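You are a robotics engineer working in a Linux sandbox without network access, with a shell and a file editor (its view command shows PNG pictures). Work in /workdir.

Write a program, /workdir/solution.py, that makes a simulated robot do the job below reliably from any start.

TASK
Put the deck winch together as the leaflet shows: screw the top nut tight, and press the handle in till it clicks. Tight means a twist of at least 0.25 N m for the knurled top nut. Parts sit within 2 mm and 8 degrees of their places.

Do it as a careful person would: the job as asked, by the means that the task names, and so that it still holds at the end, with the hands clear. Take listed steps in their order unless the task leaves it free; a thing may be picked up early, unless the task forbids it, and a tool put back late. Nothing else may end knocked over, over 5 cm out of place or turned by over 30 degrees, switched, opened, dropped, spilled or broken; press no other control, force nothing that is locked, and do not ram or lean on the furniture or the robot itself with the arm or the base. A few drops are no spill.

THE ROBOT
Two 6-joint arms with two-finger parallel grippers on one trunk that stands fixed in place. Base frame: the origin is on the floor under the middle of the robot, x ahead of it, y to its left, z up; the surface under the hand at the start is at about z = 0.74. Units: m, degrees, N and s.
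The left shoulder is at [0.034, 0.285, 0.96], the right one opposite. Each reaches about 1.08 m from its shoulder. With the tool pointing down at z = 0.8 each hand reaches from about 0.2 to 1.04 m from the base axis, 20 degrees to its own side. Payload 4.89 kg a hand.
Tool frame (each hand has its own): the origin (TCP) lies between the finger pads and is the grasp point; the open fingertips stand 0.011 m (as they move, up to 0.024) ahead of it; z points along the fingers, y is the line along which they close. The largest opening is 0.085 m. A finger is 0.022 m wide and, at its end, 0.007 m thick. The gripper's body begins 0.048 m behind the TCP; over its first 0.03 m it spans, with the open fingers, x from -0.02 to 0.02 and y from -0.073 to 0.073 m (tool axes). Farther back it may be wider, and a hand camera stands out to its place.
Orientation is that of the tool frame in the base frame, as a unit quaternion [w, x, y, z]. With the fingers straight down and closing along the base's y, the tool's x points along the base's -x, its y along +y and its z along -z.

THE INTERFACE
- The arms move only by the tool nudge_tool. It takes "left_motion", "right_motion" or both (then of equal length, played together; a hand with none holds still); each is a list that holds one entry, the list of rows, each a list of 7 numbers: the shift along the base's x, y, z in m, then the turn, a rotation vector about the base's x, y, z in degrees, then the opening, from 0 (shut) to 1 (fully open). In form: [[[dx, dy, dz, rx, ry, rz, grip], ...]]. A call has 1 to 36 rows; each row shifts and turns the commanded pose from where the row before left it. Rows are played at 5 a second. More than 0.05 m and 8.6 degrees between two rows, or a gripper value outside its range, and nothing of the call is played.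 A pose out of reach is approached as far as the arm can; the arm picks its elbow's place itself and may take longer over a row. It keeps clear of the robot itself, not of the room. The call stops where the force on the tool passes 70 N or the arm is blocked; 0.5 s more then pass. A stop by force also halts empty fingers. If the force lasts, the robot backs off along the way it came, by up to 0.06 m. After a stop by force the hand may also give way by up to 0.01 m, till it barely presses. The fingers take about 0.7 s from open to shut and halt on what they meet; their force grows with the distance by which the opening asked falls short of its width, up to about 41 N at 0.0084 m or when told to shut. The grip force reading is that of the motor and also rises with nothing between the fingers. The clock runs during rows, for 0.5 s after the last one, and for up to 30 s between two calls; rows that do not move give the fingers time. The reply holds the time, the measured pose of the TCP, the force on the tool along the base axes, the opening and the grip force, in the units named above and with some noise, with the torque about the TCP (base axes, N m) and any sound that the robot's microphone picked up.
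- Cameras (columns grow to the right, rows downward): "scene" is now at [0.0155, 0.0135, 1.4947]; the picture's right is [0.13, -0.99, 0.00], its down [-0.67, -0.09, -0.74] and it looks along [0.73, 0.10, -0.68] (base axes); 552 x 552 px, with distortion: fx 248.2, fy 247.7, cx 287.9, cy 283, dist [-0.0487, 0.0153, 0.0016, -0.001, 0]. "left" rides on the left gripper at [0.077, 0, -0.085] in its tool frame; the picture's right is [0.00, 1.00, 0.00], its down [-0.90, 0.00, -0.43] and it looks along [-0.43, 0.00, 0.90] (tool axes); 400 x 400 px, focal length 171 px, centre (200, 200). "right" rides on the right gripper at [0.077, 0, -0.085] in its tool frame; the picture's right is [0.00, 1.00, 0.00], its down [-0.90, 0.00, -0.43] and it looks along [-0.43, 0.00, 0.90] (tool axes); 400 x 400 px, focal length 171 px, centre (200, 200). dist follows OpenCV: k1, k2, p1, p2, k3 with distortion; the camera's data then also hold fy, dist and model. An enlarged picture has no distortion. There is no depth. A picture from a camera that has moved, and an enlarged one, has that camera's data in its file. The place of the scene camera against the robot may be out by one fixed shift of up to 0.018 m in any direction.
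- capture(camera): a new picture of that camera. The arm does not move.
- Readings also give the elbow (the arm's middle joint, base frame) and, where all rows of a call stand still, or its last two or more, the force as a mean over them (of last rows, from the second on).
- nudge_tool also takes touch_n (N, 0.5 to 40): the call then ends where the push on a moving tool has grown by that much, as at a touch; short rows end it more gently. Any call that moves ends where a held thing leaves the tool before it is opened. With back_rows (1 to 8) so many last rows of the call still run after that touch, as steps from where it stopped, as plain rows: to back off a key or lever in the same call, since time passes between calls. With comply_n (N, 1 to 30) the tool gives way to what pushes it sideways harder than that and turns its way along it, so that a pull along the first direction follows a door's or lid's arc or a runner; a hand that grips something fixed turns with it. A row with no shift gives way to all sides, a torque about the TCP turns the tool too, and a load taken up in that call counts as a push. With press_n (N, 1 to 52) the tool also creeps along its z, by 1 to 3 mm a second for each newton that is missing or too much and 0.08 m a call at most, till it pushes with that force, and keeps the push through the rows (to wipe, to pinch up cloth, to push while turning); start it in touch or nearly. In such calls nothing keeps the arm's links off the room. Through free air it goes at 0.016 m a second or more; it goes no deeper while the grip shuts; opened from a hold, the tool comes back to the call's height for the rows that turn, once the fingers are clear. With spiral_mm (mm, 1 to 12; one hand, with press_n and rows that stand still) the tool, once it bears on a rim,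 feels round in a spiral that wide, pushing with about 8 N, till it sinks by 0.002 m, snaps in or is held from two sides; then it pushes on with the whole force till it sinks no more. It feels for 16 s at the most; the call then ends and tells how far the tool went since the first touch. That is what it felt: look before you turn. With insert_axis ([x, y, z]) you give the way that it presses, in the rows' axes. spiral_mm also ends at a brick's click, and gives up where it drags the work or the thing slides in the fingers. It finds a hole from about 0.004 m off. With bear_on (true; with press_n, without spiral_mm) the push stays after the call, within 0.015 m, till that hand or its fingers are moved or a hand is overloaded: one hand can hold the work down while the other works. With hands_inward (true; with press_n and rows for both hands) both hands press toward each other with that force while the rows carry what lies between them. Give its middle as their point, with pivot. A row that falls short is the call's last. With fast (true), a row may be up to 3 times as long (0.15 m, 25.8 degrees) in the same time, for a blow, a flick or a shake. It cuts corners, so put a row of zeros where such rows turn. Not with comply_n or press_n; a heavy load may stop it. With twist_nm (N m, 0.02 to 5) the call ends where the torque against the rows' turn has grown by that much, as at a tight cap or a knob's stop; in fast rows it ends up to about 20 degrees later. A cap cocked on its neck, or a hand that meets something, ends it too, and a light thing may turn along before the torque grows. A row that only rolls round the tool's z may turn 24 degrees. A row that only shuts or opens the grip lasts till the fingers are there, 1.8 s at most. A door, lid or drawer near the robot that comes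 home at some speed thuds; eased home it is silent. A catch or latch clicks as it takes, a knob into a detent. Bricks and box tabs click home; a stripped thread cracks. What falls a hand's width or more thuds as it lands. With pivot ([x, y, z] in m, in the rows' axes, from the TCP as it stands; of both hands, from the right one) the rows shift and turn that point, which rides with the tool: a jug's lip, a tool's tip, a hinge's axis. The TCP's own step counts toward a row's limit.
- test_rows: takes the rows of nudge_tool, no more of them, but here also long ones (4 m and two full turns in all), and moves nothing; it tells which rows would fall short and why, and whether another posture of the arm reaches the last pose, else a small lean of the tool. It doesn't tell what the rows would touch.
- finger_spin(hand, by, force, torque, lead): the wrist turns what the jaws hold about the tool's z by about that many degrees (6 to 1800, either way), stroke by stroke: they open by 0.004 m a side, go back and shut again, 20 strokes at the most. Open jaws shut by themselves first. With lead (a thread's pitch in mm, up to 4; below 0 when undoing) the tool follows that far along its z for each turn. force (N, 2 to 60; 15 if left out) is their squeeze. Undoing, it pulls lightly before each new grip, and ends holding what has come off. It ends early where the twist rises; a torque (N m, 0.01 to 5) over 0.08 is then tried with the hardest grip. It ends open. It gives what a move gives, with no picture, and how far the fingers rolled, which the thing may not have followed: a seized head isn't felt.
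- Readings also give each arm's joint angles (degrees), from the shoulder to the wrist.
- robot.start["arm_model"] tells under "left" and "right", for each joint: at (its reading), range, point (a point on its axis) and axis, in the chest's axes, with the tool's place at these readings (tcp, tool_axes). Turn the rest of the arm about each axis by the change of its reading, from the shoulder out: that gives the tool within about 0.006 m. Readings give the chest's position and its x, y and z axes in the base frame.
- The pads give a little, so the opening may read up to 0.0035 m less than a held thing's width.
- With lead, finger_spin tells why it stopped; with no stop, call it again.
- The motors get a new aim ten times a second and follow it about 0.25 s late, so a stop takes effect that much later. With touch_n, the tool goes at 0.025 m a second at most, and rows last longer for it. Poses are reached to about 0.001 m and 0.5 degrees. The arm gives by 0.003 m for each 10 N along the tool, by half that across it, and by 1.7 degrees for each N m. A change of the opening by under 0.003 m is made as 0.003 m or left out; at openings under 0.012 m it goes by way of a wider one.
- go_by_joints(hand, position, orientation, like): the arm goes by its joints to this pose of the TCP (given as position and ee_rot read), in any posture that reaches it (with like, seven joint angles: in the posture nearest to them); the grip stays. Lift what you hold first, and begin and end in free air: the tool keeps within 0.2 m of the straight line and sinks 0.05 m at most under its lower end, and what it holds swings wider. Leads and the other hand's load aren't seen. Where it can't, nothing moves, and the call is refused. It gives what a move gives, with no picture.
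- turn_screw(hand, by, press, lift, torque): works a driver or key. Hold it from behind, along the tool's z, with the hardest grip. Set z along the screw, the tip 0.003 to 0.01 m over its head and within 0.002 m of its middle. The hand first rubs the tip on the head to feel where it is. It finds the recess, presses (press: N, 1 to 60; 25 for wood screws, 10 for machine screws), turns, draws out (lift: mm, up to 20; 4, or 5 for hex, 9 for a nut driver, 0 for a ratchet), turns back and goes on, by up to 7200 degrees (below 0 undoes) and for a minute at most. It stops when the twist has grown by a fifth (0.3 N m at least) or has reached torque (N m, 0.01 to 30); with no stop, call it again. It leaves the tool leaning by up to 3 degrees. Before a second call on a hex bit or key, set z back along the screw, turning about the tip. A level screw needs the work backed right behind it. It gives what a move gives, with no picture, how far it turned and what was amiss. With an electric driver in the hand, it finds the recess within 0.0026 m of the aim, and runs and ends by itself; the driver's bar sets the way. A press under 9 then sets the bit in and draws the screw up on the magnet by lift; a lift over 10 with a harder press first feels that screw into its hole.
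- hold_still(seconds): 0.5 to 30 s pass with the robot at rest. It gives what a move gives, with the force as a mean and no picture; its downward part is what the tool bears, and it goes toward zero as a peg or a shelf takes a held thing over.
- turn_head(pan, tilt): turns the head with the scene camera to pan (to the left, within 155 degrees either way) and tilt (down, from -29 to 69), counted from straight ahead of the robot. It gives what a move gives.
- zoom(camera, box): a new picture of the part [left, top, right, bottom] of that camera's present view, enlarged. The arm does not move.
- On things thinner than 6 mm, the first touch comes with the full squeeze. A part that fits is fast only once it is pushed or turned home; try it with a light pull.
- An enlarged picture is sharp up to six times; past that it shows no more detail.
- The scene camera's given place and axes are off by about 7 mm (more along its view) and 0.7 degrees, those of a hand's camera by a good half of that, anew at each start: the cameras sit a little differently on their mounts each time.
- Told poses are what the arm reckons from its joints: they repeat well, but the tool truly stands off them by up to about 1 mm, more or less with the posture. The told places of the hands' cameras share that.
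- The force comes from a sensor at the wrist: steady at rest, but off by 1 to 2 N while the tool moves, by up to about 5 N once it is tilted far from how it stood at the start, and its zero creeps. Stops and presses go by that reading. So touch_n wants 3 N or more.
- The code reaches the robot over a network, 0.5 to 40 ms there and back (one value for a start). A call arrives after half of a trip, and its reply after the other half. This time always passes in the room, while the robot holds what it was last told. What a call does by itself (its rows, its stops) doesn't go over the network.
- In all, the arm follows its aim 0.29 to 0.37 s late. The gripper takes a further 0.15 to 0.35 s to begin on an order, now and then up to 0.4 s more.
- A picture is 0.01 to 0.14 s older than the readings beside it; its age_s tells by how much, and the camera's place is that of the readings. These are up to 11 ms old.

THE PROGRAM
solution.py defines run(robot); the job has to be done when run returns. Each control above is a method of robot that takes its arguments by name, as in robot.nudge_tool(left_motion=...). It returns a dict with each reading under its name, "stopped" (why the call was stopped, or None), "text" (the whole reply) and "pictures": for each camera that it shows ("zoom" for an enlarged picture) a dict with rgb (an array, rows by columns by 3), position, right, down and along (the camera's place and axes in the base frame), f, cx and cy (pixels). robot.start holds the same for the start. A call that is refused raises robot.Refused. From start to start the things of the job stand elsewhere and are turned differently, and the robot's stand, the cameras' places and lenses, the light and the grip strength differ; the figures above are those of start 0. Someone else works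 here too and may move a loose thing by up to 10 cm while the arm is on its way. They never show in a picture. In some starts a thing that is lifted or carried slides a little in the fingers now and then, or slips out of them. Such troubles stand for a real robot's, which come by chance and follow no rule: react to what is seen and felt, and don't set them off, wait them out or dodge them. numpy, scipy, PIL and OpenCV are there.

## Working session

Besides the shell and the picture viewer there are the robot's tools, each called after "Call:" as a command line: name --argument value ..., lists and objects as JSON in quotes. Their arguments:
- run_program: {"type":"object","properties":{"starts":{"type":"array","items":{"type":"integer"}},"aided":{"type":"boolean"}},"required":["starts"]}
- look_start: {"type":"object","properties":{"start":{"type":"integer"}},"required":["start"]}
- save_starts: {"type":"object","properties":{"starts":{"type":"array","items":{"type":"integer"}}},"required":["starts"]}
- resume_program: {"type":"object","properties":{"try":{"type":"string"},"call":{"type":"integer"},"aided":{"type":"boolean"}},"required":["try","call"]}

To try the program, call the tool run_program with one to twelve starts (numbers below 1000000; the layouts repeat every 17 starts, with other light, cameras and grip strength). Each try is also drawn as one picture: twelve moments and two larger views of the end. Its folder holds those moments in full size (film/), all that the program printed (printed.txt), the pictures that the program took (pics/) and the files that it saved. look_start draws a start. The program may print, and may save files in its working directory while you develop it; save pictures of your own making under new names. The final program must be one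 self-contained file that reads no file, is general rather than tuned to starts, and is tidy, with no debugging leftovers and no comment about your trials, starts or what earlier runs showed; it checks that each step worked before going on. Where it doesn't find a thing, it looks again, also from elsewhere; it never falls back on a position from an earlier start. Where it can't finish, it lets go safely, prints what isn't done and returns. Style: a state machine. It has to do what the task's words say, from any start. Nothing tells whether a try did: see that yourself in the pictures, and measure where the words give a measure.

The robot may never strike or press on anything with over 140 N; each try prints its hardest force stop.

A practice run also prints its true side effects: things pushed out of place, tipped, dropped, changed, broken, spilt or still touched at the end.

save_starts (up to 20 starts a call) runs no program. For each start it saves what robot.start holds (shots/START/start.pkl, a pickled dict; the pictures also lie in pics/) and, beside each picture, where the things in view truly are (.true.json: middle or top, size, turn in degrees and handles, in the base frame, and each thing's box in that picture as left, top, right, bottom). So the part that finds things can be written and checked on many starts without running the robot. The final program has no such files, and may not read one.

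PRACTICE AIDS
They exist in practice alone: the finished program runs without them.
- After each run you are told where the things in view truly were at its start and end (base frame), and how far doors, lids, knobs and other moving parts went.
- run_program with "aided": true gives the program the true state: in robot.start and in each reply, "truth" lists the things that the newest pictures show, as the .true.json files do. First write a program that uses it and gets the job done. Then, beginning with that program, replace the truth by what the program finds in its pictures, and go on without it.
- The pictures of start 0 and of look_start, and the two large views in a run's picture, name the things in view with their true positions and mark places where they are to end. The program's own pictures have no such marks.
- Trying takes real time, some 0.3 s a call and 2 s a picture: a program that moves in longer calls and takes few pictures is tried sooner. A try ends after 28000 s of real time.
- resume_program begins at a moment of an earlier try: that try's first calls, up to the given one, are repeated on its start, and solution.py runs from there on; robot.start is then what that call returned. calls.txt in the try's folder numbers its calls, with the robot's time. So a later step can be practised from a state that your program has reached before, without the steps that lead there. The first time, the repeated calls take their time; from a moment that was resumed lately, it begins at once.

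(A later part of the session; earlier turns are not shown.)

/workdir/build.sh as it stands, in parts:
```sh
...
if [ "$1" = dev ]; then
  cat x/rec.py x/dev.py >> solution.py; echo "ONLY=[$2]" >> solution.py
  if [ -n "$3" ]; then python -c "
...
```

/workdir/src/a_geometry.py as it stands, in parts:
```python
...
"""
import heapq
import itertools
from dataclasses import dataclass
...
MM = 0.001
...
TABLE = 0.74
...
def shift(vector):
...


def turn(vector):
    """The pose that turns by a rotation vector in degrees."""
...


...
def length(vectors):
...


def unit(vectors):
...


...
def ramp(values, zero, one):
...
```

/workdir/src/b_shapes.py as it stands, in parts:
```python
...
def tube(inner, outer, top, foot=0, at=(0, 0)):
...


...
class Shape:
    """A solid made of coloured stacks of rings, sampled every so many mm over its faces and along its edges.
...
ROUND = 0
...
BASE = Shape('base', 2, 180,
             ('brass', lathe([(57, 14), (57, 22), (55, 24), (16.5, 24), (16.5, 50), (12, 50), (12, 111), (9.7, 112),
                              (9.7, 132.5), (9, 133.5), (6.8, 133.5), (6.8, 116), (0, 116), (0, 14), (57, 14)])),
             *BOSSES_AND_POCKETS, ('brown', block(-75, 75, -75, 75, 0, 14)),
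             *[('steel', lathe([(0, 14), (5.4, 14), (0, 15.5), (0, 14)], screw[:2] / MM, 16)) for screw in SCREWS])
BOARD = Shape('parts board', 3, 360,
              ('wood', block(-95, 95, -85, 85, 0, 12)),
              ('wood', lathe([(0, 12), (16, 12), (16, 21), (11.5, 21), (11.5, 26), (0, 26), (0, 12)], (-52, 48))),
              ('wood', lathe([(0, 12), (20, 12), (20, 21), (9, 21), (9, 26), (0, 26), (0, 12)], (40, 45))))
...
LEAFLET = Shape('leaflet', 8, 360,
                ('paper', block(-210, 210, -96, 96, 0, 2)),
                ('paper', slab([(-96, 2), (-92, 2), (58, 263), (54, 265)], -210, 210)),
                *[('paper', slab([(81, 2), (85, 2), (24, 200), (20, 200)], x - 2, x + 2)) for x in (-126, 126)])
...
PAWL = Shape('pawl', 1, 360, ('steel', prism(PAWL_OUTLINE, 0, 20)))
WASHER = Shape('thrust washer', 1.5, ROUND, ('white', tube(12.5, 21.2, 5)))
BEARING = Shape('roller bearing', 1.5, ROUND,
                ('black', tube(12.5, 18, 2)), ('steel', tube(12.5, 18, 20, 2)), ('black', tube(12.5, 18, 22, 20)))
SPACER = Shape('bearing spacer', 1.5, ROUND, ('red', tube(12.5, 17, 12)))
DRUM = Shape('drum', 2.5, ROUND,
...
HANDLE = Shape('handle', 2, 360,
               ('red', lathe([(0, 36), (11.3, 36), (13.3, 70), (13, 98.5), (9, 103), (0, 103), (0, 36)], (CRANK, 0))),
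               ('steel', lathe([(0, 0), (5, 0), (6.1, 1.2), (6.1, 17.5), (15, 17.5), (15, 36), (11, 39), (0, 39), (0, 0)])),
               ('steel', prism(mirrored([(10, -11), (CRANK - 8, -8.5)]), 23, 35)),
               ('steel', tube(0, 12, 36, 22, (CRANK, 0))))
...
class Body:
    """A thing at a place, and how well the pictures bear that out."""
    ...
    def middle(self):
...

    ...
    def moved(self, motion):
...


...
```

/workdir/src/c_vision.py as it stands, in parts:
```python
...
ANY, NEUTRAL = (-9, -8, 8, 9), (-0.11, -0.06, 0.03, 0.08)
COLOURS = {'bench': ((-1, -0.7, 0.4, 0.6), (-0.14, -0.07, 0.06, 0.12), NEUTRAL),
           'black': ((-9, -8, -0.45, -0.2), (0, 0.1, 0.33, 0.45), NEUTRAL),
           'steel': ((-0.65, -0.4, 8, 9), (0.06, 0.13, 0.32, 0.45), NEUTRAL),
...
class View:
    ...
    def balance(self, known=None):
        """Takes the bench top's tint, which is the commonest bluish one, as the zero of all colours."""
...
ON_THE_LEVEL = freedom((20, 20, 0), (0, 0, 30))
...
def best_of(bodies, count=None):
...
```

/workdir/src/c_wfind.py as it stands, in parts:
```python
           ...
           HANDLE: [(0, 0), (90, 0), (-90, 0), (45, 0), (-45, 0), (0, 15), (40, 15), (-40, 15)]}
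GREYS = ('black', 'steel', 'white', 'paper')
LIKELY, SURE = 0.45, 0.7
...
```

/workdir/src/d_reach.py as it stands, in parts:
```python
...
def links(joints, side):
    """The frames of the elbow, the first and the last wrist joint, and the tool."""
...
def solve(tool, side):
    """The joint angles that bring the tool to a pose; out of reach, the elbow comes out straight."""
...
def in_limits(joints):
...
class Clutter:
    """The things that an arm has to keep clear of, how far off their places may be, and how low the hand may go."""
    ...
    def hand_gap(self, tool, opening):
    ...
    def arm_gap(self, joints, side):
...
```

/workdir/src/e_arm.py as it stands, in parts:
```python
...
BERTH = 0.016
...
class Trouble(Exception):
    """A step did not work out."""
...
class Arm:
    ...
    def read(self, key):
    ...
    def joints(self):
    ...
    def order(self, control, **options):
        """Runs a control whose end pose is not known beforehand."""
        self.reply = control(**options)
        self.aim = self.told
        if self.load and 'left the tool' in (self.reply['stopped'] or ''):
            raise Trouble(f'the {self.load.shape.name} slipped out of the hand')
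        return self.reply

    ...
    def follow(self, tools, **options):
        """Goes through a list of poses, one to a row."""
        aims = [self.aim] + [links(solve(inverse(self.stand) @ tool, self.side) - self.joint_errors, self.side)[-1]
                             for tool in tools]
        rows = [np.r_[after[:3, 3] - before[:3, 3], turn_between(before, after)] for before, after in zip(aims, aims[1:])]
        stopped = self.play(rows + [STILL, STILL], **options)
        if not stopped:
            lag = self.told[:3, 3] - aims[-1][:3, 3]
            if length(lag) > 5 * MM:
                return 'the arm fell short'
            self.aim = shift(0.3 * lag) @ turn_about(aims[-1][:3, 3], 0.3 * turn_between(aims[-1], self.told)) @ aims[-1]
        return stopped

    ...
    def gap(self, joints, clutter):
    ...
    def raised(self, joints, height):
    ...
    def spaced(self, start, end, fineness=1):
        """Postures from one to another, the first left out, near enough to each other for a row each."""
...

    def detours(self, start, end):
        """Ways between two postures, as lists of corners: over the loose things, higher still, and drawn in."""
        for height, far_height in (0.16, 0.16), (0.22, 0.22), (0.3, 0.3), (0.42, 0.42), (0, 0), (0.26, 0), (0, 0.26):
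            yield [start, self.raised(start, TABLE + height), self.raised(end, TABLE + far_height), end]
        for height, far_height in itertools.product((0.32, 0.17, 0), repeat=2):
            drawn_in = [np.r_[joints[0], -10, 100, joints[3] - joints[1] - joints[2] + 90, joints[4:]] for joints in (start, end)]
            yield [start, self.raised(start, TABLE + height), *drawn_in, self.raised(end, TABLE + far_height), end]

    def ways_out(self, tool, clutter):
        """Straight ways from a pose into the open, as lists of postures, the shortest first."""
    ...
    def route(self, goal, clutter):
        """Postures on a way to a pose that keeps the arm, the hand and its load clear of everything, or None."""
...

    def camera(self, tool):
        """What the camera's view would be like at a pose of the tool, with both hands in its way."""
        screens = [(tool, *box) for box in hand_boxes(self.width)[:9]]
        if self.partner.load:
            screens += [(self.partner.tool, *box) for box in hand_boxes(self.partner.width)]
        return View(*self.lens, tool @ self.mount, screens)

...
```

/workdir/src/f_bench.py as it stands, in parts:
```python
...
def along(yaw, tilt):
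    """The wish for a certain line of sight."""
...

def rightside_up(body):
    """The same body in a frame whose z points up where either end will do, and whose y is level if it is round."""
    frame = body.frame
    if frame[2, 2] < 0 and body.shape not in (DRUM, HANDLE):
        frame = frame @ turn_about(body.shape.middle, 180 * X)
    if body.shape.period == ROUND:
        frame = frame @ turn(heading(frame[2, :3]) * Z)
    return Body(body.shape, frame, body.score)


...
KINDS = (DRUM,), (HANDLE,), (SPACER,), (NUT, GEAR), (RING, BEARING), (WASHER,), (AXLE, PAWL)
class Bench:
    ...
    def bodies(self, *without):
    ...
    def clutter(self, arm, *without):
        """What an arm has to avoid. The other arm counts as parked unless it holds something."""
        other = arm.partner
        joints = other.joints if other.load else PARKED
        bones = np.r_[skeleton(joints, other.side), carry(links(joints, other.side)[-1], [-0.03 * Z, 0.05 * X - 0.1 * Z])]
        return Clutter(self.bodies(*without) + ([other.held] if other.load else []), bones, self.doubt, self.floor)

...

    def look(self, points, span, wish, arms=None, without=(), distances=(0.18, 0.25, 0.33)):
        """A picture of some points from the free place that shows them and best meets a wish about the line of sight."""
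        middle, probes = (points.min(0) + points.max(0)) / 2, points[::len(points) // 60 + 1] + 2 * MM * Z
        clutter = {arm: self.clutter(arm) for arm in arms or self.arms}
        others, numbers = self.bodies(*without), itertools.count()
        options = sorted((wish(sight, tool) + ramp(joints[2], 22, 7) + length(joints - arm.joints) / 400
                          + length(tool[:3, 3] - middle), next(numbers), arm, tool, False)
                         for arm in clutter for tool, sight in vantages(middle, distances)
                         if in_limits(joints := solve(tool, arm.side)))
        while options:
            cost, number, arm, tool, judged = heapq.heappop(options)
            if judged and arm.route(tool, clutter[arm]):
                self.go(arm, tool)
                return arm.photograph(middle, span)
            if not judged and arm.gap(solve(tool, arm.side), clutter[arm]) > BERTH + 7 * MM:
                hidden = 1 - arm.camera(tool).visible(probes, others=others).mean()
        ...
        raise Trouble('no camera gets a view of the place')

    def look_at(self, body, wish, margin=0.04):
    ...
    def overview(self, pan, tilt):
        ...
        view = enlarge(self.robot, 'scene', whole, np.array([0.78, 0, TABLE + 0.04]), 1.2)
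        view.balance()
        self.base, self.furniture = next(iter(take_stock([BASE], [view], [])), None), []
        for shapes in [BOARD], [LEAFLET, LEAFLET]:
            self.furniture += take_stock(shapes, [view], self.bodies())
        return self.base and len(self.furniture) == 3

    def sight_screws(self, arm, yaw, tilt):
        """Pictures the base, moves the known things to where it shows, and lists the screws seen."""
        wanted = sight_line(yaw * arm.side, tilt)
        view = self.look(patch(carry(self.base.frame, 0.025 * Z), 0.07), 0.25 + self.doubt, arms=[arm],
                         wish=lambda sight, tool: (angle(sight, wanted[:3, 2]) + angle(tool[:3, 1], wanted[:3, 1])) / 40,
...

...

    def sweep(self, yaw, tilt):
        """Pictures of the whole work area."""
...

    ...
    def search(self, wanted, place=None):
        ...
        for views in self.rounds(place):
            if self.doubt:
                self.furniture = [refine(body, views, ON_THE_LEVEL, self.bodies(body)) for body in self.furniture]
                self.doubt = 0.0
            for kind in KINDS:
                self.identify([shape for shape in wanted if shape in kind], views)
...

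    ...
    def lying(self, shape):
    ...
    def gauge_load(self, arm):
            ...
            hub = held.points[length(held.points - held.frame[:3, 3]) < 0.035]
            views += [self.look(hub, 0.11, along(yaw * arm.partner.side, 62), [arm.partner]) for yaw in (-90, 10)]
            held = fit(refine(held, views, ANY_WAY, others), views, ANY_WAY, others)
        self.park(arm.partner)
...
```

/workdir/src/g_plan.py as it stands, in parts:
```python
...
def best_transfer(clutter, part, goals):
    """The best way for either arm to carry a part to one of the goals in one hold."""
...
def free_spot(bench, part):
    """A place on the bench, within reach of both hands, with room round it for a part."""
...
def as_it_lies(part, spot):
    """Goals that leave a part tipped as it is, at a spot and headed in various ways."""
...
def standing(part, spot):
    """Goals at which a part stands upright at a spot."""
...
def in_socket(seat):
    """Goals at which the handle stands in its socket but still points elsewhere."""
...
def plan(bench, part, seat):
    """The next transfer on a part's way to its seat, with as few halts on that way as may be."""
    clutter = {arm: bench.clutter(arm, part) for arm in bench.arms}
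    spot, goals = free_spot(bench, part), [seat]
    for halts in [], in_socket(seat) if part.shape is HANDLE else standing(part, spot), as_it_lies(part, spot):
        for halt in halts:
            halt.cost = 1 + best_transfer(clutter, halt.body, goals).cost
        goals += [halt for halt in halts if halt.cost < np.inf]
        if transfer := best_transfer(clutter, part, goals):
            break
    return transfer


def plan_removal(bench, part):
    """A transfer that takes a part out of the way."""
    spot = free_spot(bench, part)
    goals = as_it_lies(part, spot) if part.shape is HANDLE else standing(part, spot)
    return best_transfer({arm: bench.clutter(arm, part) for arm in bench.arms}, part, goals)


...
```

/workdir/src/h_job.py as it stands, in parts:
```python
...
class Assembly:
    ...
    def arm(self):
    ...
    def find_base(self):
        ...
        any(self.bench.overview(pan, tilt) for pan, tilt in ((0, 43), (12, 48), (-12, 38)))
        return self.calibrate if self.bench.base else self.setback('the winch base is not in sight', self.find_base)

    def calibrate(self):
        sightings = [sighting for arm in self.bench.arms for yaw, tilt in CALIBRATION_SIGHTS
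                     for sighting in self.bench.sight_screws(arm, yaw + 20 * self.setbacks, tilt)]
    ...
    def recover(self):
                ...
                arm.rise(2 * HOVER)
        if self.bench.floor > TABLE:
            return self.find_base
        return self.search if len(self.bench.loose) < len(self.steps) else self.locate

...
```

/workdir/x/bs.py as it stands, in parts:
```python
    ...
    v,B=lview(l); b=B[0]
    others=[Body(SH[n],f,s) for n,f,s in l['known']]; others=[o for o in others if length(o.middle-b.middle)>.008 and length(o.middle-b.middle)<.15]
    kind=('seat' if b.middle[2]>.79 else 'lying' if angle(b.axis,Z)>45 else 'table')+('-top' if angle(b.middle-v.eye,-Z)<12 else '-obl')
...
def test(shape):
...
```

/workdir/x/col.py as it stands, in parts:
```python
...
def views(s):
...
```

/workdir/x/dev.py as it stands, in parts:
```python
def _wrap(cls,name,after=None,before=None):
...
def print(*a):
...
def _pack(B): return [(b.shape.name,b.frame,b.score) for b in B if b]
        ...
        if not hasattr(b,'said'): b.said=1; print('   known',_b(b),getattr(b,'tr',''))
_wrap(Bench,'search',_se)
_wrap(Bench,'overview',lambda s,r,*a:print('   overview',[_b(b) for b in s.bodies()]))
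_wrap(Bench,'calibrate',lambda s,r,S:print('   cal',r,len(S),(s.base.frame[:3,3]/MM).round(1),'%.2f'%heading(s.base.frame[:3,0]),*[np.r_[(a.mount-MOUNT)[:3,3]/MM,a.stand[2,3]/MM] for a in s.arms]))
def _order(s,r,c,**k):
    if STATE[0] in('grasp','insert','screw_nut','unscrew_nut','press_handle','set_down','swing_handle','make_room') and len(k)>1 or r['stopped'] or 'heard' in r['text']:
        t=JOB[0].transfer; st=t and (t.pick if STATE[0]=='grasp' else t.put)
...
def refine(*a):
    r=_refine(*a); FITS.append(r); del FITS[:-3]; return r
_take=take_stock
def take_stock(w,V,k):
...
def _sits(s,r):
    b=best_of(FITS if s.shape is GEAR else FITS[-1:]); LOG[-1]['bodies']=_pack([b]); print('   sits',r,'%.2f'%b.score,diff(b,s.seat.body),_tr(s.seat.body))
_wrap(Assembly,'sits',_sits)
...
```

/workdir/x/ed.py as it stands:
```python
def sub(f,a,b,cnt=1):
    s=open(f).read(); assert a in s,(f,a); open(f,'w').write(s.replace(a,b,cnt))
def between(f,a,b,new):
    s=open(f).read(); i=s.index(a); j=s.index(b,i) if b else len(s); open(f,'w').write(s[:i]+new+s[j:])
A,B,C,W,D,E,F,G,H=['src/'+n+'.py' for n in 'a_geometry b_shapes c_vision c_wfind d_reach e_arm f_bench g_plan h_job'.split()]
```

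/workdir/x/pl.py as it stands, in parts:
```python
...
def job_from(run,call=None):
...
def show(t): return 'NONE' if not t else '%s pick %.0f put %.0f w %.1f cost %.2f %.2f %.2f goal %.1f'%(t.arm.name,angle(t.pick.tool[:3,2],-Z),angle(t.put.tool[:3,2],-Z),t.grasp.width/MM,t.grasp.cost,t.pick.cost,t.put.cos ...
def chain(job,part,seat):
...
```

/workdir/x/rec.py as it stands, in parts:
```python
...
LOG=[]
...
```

```bash
cd /workdir && cat > /tmp/e.py <<'EOF'
exec(open('x/ed.py').read())
between(F,"        view.balance()\n        self.base, self.furniture","    def sight_screws",'''        view.balance()
        view.colour_weight, view.height_doubt = 0.6, 12
        found = []
        for shapes in [BASE], [BOARD], [LEAFLET, LEAFLET]:
            found += take_stock(shapes, [view], found)
        if found and found[0].shape is BASE:
            self.base, *self.furniture = [body.moved(shift((TABLE - body.frame[2, 3]) * Z)) for body in found]
        return len(found) == 4

''')
sub(F,'''        return Clutter(self.bodies(*without) + ([other.held] if other.load else []), bones, self.doubt, self.floor)''',
'''        unsure = [reversed_leaflet(body) for body in self.furniture if body.shape is LEAFLET and self.doubt]
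        return Clutter(self.bodies(*without) + unsure + ([other.held] if other.load else []), bones, self.doubt, self.floor)''')
sub(F,"def rightside_up(body):",'''def reversed_leaflet(body):
    return Body(body.shape, body.frame @ turn(180 * Z))


def rightside_up(body):''')
sub(F,"    def sweep(self, yaw, tilt):",'''    def survey(self):
        """Measures the furniture; only a view from the side tells for sure which way a leaflet leans."""
        for index, body in enumerate(self.furniture):
            leaning, side = body.shape is LEAFLET, np.sign(body.middle[1] - self.base.middle[1])
            view = self.look_at(body, along(50 * side, 45) if leaning else along(0, 15), margin=0.1)
            guesses = [body, reversed_leaflet(body)] if leaning else [body]
            self.furniture[index] = best_of(refine(guess, [view], ON_THE_LEVEL, self.bodies(body)) for guess in guesses)
        self.doubt = 0.0

    def sweep(self, yaw, tilt):''')
between(F,"            if self.doubt:\n                self.furniture = [refine","            for kind in KINDS:","")
sub(H,'''self.find_base)
        return self.search
''','''self.find_base)
        self.bench.survey()
        return self.search
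''')
sub(H,"        if self.bench.floor > TABLE:\n","        if self.bench.doubt:\n")
# bearing
between(B,"BEARING = Shape(","SPACER = ","BEARING = Shape('roller bearing', 1.5, ROUND, ('dark', tube(12.5, 18, 22)))\n")
sub(C,"COLOURS = {'bench': ((-1, -0.7, 0.4, 0.6), (-0.14, -0.07, 0.06, 0.12), NEUTRAL),\n","COLOURS = {'dark': ((-9, -8, -0.3, 0), (-0.2, -0.1, 0.45, 0.6), NEUTRAL),\n")
sub(W,"GREYS = ('black',","GREYS = ('dark', 'black',")
sub(E,"        self.reply = control(**options)\n","        self.reply = self.partner.reply = control(**options)\n")
sub('x/dev.py',"_wrap(Bench,'search',_se)","_wrap(Bench,'search',_se)\ndef _sv(s,r):\n    for l,b in zip(LOG[-len(s.furniture):],s.furniture): l['bodies']=_pack([b]); l['tag']='survey'\n    print('   survey',['%.2f'%b.score for b in FITS[-4:]])\n_wrap(Bench,'survey',_sv)")
sub('x/dev.py',"del FITS[:-3]","del FITS[:-4]"); sub('x/dev.py',"best_of(FITS if s.shape","best_of(FITS[-3:] if s.shape")
sub('x/bs.py',"length(o.middle-b.middle)>.008 and","(o.shape is BASE or length(o.middle-b.middle)>.008) and")
EOF
python /tmp/e.py; grep -n "'bench'" src/*.py; grep -B4 "no clear way" runs/014_start{0,10,11}/log.txt | grep "\] \(appr\|carry\)"; cat > /tmp/t.py <<'EOF'
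exec(open('/workdir/x/pl.py').read())
for run,call in ('014_start0',304),('014_start0',312),('014_start10',212),('014_start10',220),('014_start11',267):
    job=job_from(run,call); b=job.bench; S=pickle.load(open(f'runs/{run}/snap.pkl','rb')); nxt=job_from(run,min(k for k in S if k>call)); b=nxt.bench
    p=b.lying(job.shape)[0]; t=plan(b,p,job.seat); arm=t.arm; c=b.clutter(arm); goal=shift(.05*Z)@t.pick.tool; J=solve(goal,arm.side)
    print(run,show(t),J.round(),'gaps',np.round([c.arm_gap(J,arm.side),c.hand_gap(goal,arm.width)],3),[[len(w) for w in itertools.islice(arm.ways_out(x,c),4)] for x in(arm.tool,goal)],bool(arm.route(goal,c)))
    for w in itertools.islice(arm.ways_out(goal,c),2):
        print('   ',[[round(min(arm.gap(j,c) for j in arm.spaced(p,q,3)+[q])*1000) for p,q in zip(k,k[1:]) if length(p-q)] for k in arm.detours(arm.joints,w[-1])][6:])
EOF
python /tmp/t.py
```

```text
runs/014_start0/log.txt-[310 t895 r1044 c157] approach roller bearing
runs/014_start0/log.txt-[319 t936 r1084 c161] approach roller bearing
runs/014_start10/log.txt-[218 t615 r657 c71] approach pawl
runs/014_start10/log.txt-[225 t647 r683 c75] approach pawl
runs/014_start11/log.txt-[274 t745 r820 c79] approach bearing spacer
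014_start0 left pick 38 put 38 w 36.0 cost 0.87 0.03 0.04 goal 0.0 [ 14.  71.  41. 150.  93.   4.] gaps [0.117 0.021] [[1], [1]] False
    [[19, 12], [30, 30, 30, 12], [30, 30, 10, 14], [30, 30, 9], [30, 30, 30, 12], [30, 30, 10, 14], [30, 30, 9], [30, 30, 30, 12], [30, 30, 10, 14], [30, 30, 9]]
014_start0 left pick 38 put 38 w 36.0 cost 0.87 0.00 0.04 goal 0.0 [ 14.  71.  42. 151.  90.  -0.] gaps [0.119 0.018] [[1], [2, 2, 2, 2]] True
    [[20, 14], [30, 30, 30, 14], [30, 30, 14, 16], [30, 30, 14], [30, 30, 30, 14], [30, 30, 14, 16], [30, 30, 14], [30, 30, 30, 14], [30, 30, 14, 16], [30, 30, 14]]
    [[17, 15], [30, 30, 30, 15], [30, 30, 15, 17], [30, 30, 15], [30, 30, 30, 15], [30, 30, 15, 17], [30, 30, 15], [30, 30, 30, 15], [30, 30, 15, 17], [30, 30, 15]]
014_start10 left pick 30 put 30 w 17.6 cost 0.70 0.21 0.62 goal 0.0 [ 17.  71.  34. 130. 107.  33.] gaps [0.114 0.011] [[1], [2, 3, 3, 3]] True
    [[-2, 0], [30, 30, 30, -1], [30, 30, 14, 11], [30, 30, 8], [30, 30, 30, -1], [30, 30, 14, 11], [30, 30, 8], [30, 30, 30, -1], [30, 30, 14, 11], [30, 30, 8]]
    [[4, 11], [30, 30, 30, 6], [30, 30, 19, 15], [30, 30, 11], [30, 30, 30, 6], [30, 30, 19, 15], [30, 30, 11], [30, 30, 30, 6], [30, 30, 19, 15], [30, 30, 11]]
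014_start10 left pick 30 put 30 w 17.6 cost 0.70 0.21 0.62 goal 0.0 [ 17.  71.  34. 130. 107.  33.] gaps [0.114 0.011] [[1], [2, 3, 3, 3]] True
    [[-2, 0], [30, 30, 30, -1], [30, 30, 14, 11], [30, 30, 8], [30, 30, 30, -1], [30, 30, 14, 11], [30, 30, 8], [30, 30, 30, -1], [30, 30, 14, 11], [30, 30, 8]]
    [[4, 11], [30, 30, 30, 6], [30, 30, 19, 15], [30, 30, 11], [30, 30, 30, 6], [30, 30, 19, 15], [30, 30, 11], [30, 30, 30, 6], [30, 30, 19, 15], [30, 30, 11]]
014_start11 left pick 20 put 20 w 34.0 cost 0.43 0.17 0.39 goal 0.0 [ 16.  73.  28. 121.  92.   4.] gaps [0.025 0.022] [[1], [1]] False
    [[4, -3], [30, 30, 30, -3], [30, 30, -4, -1], [30, 30, 9], [30, 30, 30, -3], [30, 30, -4, -1], [30, 30, 9], [30, 30, 30, -3], [30, 30, -4, -1], [30, 30, 9]]
```

```bash
cd /workdir && cat > /tmp/e.py <<'EOF'
exec(open('x/ed.py').read())
between(E,"    def detours(self, start, end):","    def camera(self, tool):",'''    def low_detours(self, start, end):
        """Ways between two postures, as lists of corners, that keep a load low over the bench as far as they can."""
        first, last = (links(joints, self.side)[-1][2, 3] for joints in (start, end))
        for climb, share, rise in itertools.product((0, 0.04, 0.09), (0.8, 0.55, 0.3), (0, 0.04)):
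            via = links(start + share * (end - start), self.side)[-1]
            low = solve(shift((first + rise - via[2, 3]) * Z) @ via, self.side)
            if in_limits(low):
                yield [start, self.raised(start, first + rise), low,
                       self.raised(low, last + climb), self.raised(end, last + climb), end]

    def detours(self, start, end):
        """Ways between two postures, as lists of corners: low, over the loose things, higher still, and drawn in."""
        if self.load:
            yield from self.low_detours(start, end)
        for height, far_height in (0.16, 0.16), (0.22, 0.22), (0.3, 0.3), (0.42, 0.42), (0, 0), (0.26, 0), (0, 0.26):
            yield [start, self.raised(start, TABLE + height), self.raised(end, TABLE + far_height), end]
        drawn_in = [np.r_[joints[0], -10, 100, joints[3] - joints[1] - joints[2] + 90, joints[4:]] for joints in (start, end)]
        for height, far_height in itertools.product((0.32, 0.17, 0), repeat=2):
            yield [start, self.raised(start, TABLE + height), *drawn_in, self.raised(end, TABLE + far_height), end]

    def ways_out(self, tool, clutter, shortest):
        """Straight ways of at least a length from a pose into the open, as lists of postures, the shortest first."""
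        start, step = solve(tool, self.side), 0.012
        least = min(self.gap(start, clutter), 0.01) - 1.5 * MM
        level = [unit(np.cross(turn(yaw * Z)[:3, :3] @ tool[:3, 1], Z)) for yaw in range(0, 360, 45)]
        ways = [(unit(direction), [start]) for direction in [Z] + [aside + up * Z for up in (1.5, 0.4, 0) for aside in level]]
        while ways:
            direction, way = ways.pop(0)
            gap, onward = self.gap(way[-1], clutter), solve(shift(step * len(way) * direction) @ tool, self.side)
            if gap > BERTH + 5 * MM and step * len(way) > shortest:
                yield way
                if len(way) == 1:
                    return
            elif gap > least and in_limits(onward) and len(way) < 20:
                ways.append((direction, way + [onward]))

    def route(self, goal, clutter, exits=(0, 0.15)):
        """Postures on a way to a pose that keeps the arm, the hand and its load clear of everything, or None."""
        @cache
        def clear(start, end):
            postures = self.spaced(start, end, fineness=3)
            return all(self.gap(joints, clutter) > BERTH for joints in postures[::-5] + postures)

        for lengths in itertools.product(exits, repeat=2):
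            ends = [list(itertools.islice(self.ways_out(tool, clutter, shortest), 3))
                    for tool, shortest in zip((self.tool, goal), lengths)]
            for way_out, way_in in itertools.product(*ends):
                for corners in self.detours(way_out[-1], way_in[-1]):
                    legs = [(start, end) for start, end in zip(corners, corners[1:]) if length(end - start)]
                    if all(clear(tuple(start), tuple(end)) for start, end in legs[-1:] + legs):
                        return way_out + [joints for leg in legs for joints in self.spaced(*leg) + [leg[1]]] + way_in[::-1]
        return None

    def travel(self, goal, clutter):
        postures = self.route(goal, clutter)
        if not postures:
            raise Trouble(f'there is no clear way for the {self.name} arm')
        stopped = self.follow([links(joints, self.side)[-1] for joints in postures[1:]])
        nearly_there = length((self.tool - goal)[:3, 3]) < 0.012 and length(self.read('wrist_force')) < 6
        if self.reply['stopped'] or stopped and not nearly_there:
            raise Trouble(f'the {self.name} arm was stopped on its way: {stopped}')

''')
sub(E,"self.aim = shift(0.3 * lag) @ turn_about","trust = max(0.3, ramp(length(lag), MM, 2.5 * MM))\n            self.aim = shift(trust * lag) @ turn_about")
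sub(F,'''            views += [self.look(hub, 0.11, along(yaw * arm.partner.side, 62), [arm.partner]) for yaw in (-90, 10)]
''','''            for yaw in -90, 10:
                with contextlib.suppress(Trouble):
                    views.append(self.look(hub, 0.11, along(yaw * arm.partner.side, 62), [arm.partner]))
''')
sub(F,"distances=(0.18, 0.25, 0.33)):","distances=(0.18, 0.25, 0.33, 0.42)):")
sub(A,"import heapq\n","import contextlib\nimport heapq\n")
# odd attitudes
between(G,"    spot, goals = free_spot(bench, part), [seat]\n","def plan_removal",'''    spot, goals = free_spot(bench, part), [seat]
    for halts in [], in_socket(seat) if part.shape is HANDLE else standing(part, spot), as_it_lies(part, spot):
        for halt in halts:
            halt.cost = 1 + best_transfer(clutter, halt.body, goals).cost
        goals += [halt for halt in halts if halt.cost < np.inf]
        if transfer := best_transfer(clutter, part, goals):
            return transfer
    return plan_removal(bench, part)


''')
sub(G,'''    goals = as_it_lies(part, spot) if part.shape is HANDLE else standing(part, spot)
    return best_transfer({arm: bench.clutter(arm, part) for arm in bench.arms}, part, goals)
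''','''    clutter = {arm: bench.clutter(arm, part) for arm in bench.arms}
    upright = [] if part.shape is HANDLE else standing(part, spot)
    return best_transfer(clutter, part, upright) or best_transfer(clutter, part, as_it_lies(part, spot))
''')
sub(G,'"""A transfer that takes a part out of the way."""','"""A transfer that takes a part to a free spot, in whatever attitude that may be done."""')
EOF
python /tmp/e.py; cat > /tmp/t.py <<'EOF'
exec(open('/workdir/x/pl.py').read())
for run,call in ('014_start0',304),('014_start0',312),('014_start10',212),('014_start11',267):
    job=job_from(run,call); b=job.bench; S=pickle.load(open(f'runs/{run}/snap.pkl','rb')); nxt=job_from(run,min(k for k in S if k>call)); b=nxt.bench
    p=b.lying(job.shape)[0]; t=plan(b,p,job.seat); arm=t.arm; c=b.clutter(arm); goal=shift(.05*Z)@t.pick.tool; t0=time.time()
    print(run,show(t),len(arm.route(goal,c) or []),time.time()-t0)
job=job_from('014_start12',260); print(chain(job,job.bench.lying(PAWL)[0],job.seat))
exec(open('/workdir/x/bs.py').read()); test(BEARING)
EOF
python /tmp/t.py
```

```text
014_start0 left pick 38 put 38 w 36.0 cost 0.87 0.03 0.04 goal 0.0 38 0.33554506301879883
014_start0 left pick 38 put 38 w 36.0 cost 0.87 0.00 0.04 goal 0.0 35 0.3300466537475586
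014_start10 left pick 30 put 30 w 17.6 cost 0.70 0.21 0.62 goal 0.0 39 0.26119303703308105
014_start11 left pick 20 put 20 w 34.0 cost 0.43 0.17 0.39 goal 0.0 39 0.27339863777160645
right pick 1 put 1 w 20.0 cost 0.88 0.02 0.04 goal 0.0 4s
   seat-obl 16 mean [0.73 0.72 0.65 0.68] min [0.64 0.49 0.59 0.54]
   seat-top 4 mean [0.82 0.7  0.89 0.74] min [0.78 0.69 0.86 0.7 ]
   table-obl 30 mean [0.78 0.94 0.96 0.89] min [0.71 0.82 0.91 0.78]
   table-top 29 mean [0.77 0.99 0.99 0.91] min [0.68 0.95 0.96 0.83]
```

```bash
cd /workdir && ls && wc -l src/*.py x/*.py && cat build.sh
```

```text
build.sh
keep
lm.py
mont.py
pics
runs
shots
show.py
solution.py
src
start0
tr.py
v
x
    87 src/a_geometry.py
   171 src/b_shapes.py
   258 src/c_vision.py
   119 src/c_wfind.py
    98 src/d_reach.py
   214 src/e_arm.py
   303 src/f_bench.py
   230 src/g_plan.py
   327 src/h_job.py
    42 x/ba.py
    20 x/ba2.py
    50 x/ba3.py
    24 x/ba4.py
    24 x/bs.py
    34 x/col.py
    94 x/dev.py
    16 x/dv.py
    22 x/e1.py
    30 x/e2.py
    29 x/e3.py
    13 x/e4.py
    15 x/e5.py
    59 x/e6.py
    75 x/e7.py
     5 x/ed.py
    20 x/f1.py
    15 x/k1.py
    12 x/k2.py
    49 x/lib0.py
    15 x/lv.py
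    20 x/m1.py
    14 x/m2.py
    11 x/m3.py
    13 x/m4.py
    15 x/m5.py
    10 x/mv.py
    25 x/o1.py
    19 x/o2.py
     8 x/o3.py
     5 x/ov.py
    19 x/p1.py
    12 x/pa.py
    21 x/pl.py
    14 x/q.py
    25 x/rec.py
    15 x/tv.py
    23 x/why.py
  2739 total
#!/bin/bash
# build.sh            -> final solution.py
# build.sh dev [only-list] [run call] -> with logging
cd /workdir; cat src/[a-h]_*.py > solution.py
if [ "$1" = dev ]; then
  cat x/rec.py x/dev.py >> solution.py; echo "ONLY=[$2]" >> solution.py
  if [ -n "$3" ]; then python -c "
import pickle,base64,zlib
R=pickle.load(open('runs/$3/snap.pkl','rb'))[$4]; R['call']=$4
print('RESUME=%r'%base64.b64encode(zlib.compress(pickle.dumps(R))))" >> solution.py; else echo "RESUME=None" >> solution.py; fi
fi
python -c "import solution" && wc -l solution.py
```

```bash
cd /workdir && cat src/a_geometry.py src/b_shapes.py
```

```text
"""Puts the deck winch together, part by part, in the order of its leaflet.

Every thing on the bench has a small 3-D model. The models are fitted to the pictures to
find the things, and the same models keep the arms clear of them. A state machine at the
end of the file fetches each part, seats it and looks whether it sits.
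Units: m, degrees and N; the outlines of the models are written in mm.
"""
import contextlib
import heapq
import itertools
from dataclasses import dataclass
from functools import cache, cached_property

import cv2
import numpy as np
from scipy.optimize import least_squares
from scipy.spatial import KDTree
from scipy.spatial.transform import Rotation

MM = 0.001
X, Y, Z = np.eye(3)
TABLE = 0.74


# ---------------------------------------------------------------- poses

def pose(rotation=np.eye(3), position=(0, 0, 0)):
    matrix = np.eye(4)
    matrix[:3, :3], matrix[:3, 3] = rotation, position
    return matrix


def shift(vector):
    return pose(position=vector)


def turn(vector):
    """The pose that turns by a rotation vector in degrees."""
    return pose(cv2.Rodrigues(np.radians(np.asarray(vector, float)))[0])


def turn_about(point, vector):
    return shift(point) @ turn(vector) @ shift(-np.asarray(point))


def turn_between(first, second):
    """The rotation vector (degrees, base axes) that takes one pose's axes to another's."""
    return Rotation.from_matrix(second[:3, :3] @ first[:3, :3].T).as_rotvec(degrees=True)


def inverse(frame):
    return pose(frame[:3, :3].T, -frame[:3, 3] @ frame[:3, :3])


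def carry(frame, points):
    """Points given in a frame, told in the frame's parent."""
    return np.asarray(points) @ frame[:3, :3].T + frame[:3, 3]


def within(frame, points):
    """Points given in a frame's parent, told in the frame."""
    return (np.asarray(points) - frame[:3, 3]) @ frame[:3, :3]


def length(vectors):
    return np.linalg.norm(vectors, axis=-1)


def unit(vectors):
    return vectors / np.maximum(length(vectors), 1e-12)[..., None]


def angle(first, second):
    return np.degrees(np.arccos(np.clip(unit(first) @ unit(second), -1, 1)))


def heading(vector):
    return np.degrees(np.arctan2(vector[1], vector[0]))


def wrap(degrees, period=360):
    return (degrees + period / 2) % period - period / 2


def ramp(values, zero, one):
    return np.clip((values - zero) / (one - zero), 0, 1)


# ---------------------------------------------------------------- models of the things

def lathe(profile, at=(0, 0), sides=48):
    """Rings of a turned solid; the (radius, height) profile runs outward, up and inward."""
    angles = np.linspace(0, 2 * np.pi, sides, endpoint=False)
    return np.array([np.c_[at[0] + radius * np.cos(angles), at[1] + radius * np.sin(angles),
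                           np.full(sides, height)] for radius, height in profile])


def tube(inner, outer, top, foot=0, at=(0, 0)):
    return lathe([(inner, foot), (outer, foot), (outer, top), (inner, top), (inner, foot)], at)


def prism(outline, foot, top, hole=None):
    """Rings of an anticlockwise outline drawn upward, with or without a hole through it."""
    outline = np.array(outline, float)
    core = np.broadcast_to(outline.mean(0), outline.shape) if hole is None else hole
    levels = [(core, foot), (outline, foot), (outline, top), (core, top), (core, foot)]
    return np.array([np.c_[ring, np.full(len(ring), height)] for ring, height in levels])


def block(x0, x1, y0, y1, foot, top):
    return prism([(x0, y0), (x1, y0), (x1, y1), (x0, y1)], foot, top)


def slab(outline, x0, x1):
    """A (y, z) outline drawn out along x."""
    return prism(outline, x0, x1)[..., [2, 0, 1]]


def mirrored(lower_half):
    return np.array(lower_half + [(x, -y) for x, y in reversed(lower_half)], float)


def toothed(count, root, tip, bore, top):
    angles = np.radians((np.arange(count)[:, None] * 360 / count + [-8.6, -3.6, 3.6, 8.6]).ravel())
    spokes = np.c_[np.cos(angles), np.sin(angles)]
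    return prism(spokes * np.tile([root, tip, tip, root], count)[:, None], 0, top, spokes * bore)


class Shape:
    """A solid made of coloured stacks of rings, sampled every so many mm over its faces and along its edges.

    It looks the same again after a turn by its period; its first piece's colour is the one to spot it by.
    """

    def __init__(self, name, spacing, period, *pieces):
        self.name, self.spacing, self.period, self.cue = name, spacing * MM, period, pieces[0][0]
        faces, edges, colours = [], [], []
        for colour, rings in pieces:
            ahead = np.roll(rings, -1, 1)
            quads = np.stack([rings[:-1], ahead[:-1], ahead[1:], rings[1:]], 2) * MM
            normals = unit(np.cross(quads[:, :, 2] - quads[:, :, 0], quads[:, :, 3] - quads[:, :, 1]))
            faces.append(self._face_samples(quads, normals))
            edges.append(self._edge_samples(quads, normals))
            colours += [colour] * len(faces[-1])
        self.points, self.normals = np.concatenate(faces).transpose(1, 0, 2)
        self.edge_points, self.edge_steps, *self.edge_sides = np.concatenate(edges).transpose(1, 0, 2)
        self.sharp = (self.edge_sides[0] * self.edge_sides[1]).sum(1) < 0.8
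        self.colours = np.array(colours)
        self.low, self.high = self.edge_points.min(0), self.edge_points.max(0)
        self.middle, self.size = (self.low + self.high) / 2, length(self.high - self.low)

    def _fractions(self, span):
        count = max(1, int(np.ceil(span / self.spacing)))
        return (np.arange(count) + 0.5) / count

    def _face_samples(self, quads, normals):
        samples = []
        for (a, b, c, d), normal in zip(quads.reshape(-1, 4, 3), normals.reshape(-1, 3)):
            if length(normal) > 0.5:
                across = self._fractions(1.5 * max(length(b - a), length(c - d)))[:, None, None]
                along = self._fractions(1.5 * max(length(d - a), length(c - b)))[None, :, None]
                near, far = a + across * (b - a), d + across * (c - d)
                points = (near + along * (far - near)).reshape(-1, 3)
                samples.append(np.stack([points, np.broadcast_to(normal, points.shape)], 1))
        samples = np.concatenate(samples)
        cells = np.c_[np.floor(samples[:, 0] / self.spacing), np.round(samples[:, 1])]
        return samples[np.sort(np.unique(cells, axis=0, return_index=True)[1])]

    def _edge_samples(self, quads, normals):
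        samples = []
        for corner, neighbours in (1, np.roll(normals, 1, 0)), (3, np.roll(normals, 1, 1)):
            for quad, one, other in zip(quads.reshape(-1, 4, 3), normals.reshape(-1, 3), neighbours.reshape(-1, 3)):
                span = quad[corner] - quad[0]
                if length(span) > 1e-6 and length(np.cross(one, other)) > 0.02:
                    fractions = self._fractions(length(span))
                    samples += [(quad[0] + part * span, span / len(fractions), one, other) for part in fractions]
        return np.array(samples)


PAWL_OUTLINE = mirrored([(-4.5, -1.9), (-1.9, -4.5), (1.9, -4.5), (13, -1.2)])
PAWL_TAPER = 16.5
POCKET = carry(turn(-90 * Z), prism(mirrored([(-8, -3.3), (-3.3, -8), (2.4, -8), (16.5, -3.8)]), 24, 32,
                                    mirrored([(-5, -2.1), (-2.1, -5), (2, -5), (13.5, -1.6)]))) + 33 * X
SCREWS = np.array([(x, y, 15) for x in (-62, 62) for y in (-62, 62)]) * MM
CRANK = 155
ROUND = 0

BOSSES_AND_POCKETS = [('brass', piece * [side, side, 1]) for piece in (tube(5.7, 10.5, 34, 24, (0, 32)), POCKET) for side in (1, -1)]
SEATS = Shape('seats', 1, 180, *BOSSES_AND_POCKETS)
BASE = Shape('base', 2, 180,
             ('brass', lathe([(57, 14), (57, 22), (55, 24), (16.5, 24), (16.5, 50), (12, 50), (12, 111), (9.7, 112),
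                              (9.7, 132.5), (9, 133.5), (6.8, 133.5), (6.8, 116), (0, 116), (0, 14), (57, 14)])),
             *BOSSES_AND_POCKETS, ('brown', block(-75, 75, -75, 75, 0, 14)),
             *[('steel', lathe([(0, 14), (5.4, 14), (0, 15.5), (0, 14)], screw[:2] / MM, 16)) for screw in SCREWS])
BOARD = Shape('parts board', 3, 360,
              ('wood', block(-95, 95, -85, 85, 0, 12)),
              ('wood', lathe([(0, 12), (16, 12), (16, 21), (11.5, 21), (11.5, 26), (0, 26), (0, 12)], (-52, 48))),
              ('wood', lathe([(0, 12), (20, 12), (20, 21), (9, 21), (9, 26), (0, 26), (0, 12)], (40, 45))))
REST = Shape('handle rest', 3, 360,
             ('wood', block(-100, -50, -25, 25, 0, 23)), ('wood', block(-50, 60, -25, 25, 0, 6)),
             ('wood', block(60, 100, -25, 25, 0, 28)))
LEAFLET = Shape('leaflet', 8, 360,
                ('paper', block(-210, 210, -96, 96, 0, 2)),
                ('paper', slab([(-96, 2), (-92, 2), (58, 263), (54, 265)], -210, 210)),
                *[('paper', slab([(81, 2), (85, 2), (24, 200), (20, 200)], x - 2, x + 2)) for x in (-126, 126)])

AXLE = Shape('gear axle', 1, ROUND,
             ('steel', lathe([(0, 0), (3.9, 0), (5, 1.1), (5, 26.9), (3.9, 28), (0, 28), (0, 0)])))
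GEAR = Shape('gear', 1, 30, ('gold', toothed(12, 11.7, 14.4, 5.3, 14)))
PAWL = Shape('pawl', 1, 360, ('steel', prism(PAWL_OUTLINE, 0, 20)))
WASHER = Shape('thrust washer', 1.5, ROUND, ('white', tube(12.5, 21.2, 5)))
BEARING = Shape('roller bearing', 1.5, ROUND, ('dark', tube(12.5, 18, 22)))
SPACER = Shape('bearing spacer', 1.5, ROUND, ('red', tube(12.5, 17, 12)))
DRUM = Shape('drum', 2.5, ROUND,
             ('steel', lathe([(49, 0), (53, 0), (53, 27), (48, 35), (28, 49), (26, 53), (26, 70), (30, 78), (30, 87),
                              (29, 88), (18.5, 88), (18.5, 30), (49, 29), (49, 0)])))
RING = Shape('top ring', 1.5, ROUND, ('black', tube(10.4, 29, 8)))
NUT = Shape('top nut', 1.5, ROUND, ('gold', tube(10.2, 19.5, 12)))
HANDLE = Shape('handle', 2, 360,
               ('red', lathe([(0, 36), (11.3, 36), (13.3, 70), (13, 98.5), (9, 103), (0, 103), (0, 36)], (CRANK, 0))),
               ('steel', lathe([(0, 0), (5, 0), (6.1, 1.2), (6.1, 17.5), (15, 17.5), (15, 36), (11, 39), (0, 39), (0, 0)])),
               ('steel', prism(mirrored([(10, -11), (CRANK - 8, -8.5)]), 23, 35)),
               ('steel', tube(0, 12, 36, 22, (CRANK, 0))))


@dataclass(eq=False)
class Body:
    """A thing at a place, and how well the pictures bear that out."""
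    shape: Shape
    frame: np.ndarray
    score: float = 0.0

    @cached_property
    def points(self):
        return carry(self.frame, self.shape.points)

    @property
    def middle(self):
        return carry(self.frame, self.shape.middle)

    @property
    def axis(self):
        return self.frame[:3, 2]

    def moved(self, motion):
        return Body(self.shape, motion @ self.frame, self.score)



def apart(one, other):
    """By how many metres and degrees two poses of a part differ, leaving aside turns that do not show."""
    swivel = abs(wrap(heading(one.frame[:3, 0] @ other.frame[:3, :3]))) if one.shape.period == 360 else 0
    return length(one.middle - other.middle), max(angle(one.axis, other.axis), swivel)


def close_to(one, other, metres, degrees):
    return all(np.less(apart(one, other), (metres, degrees)))
```

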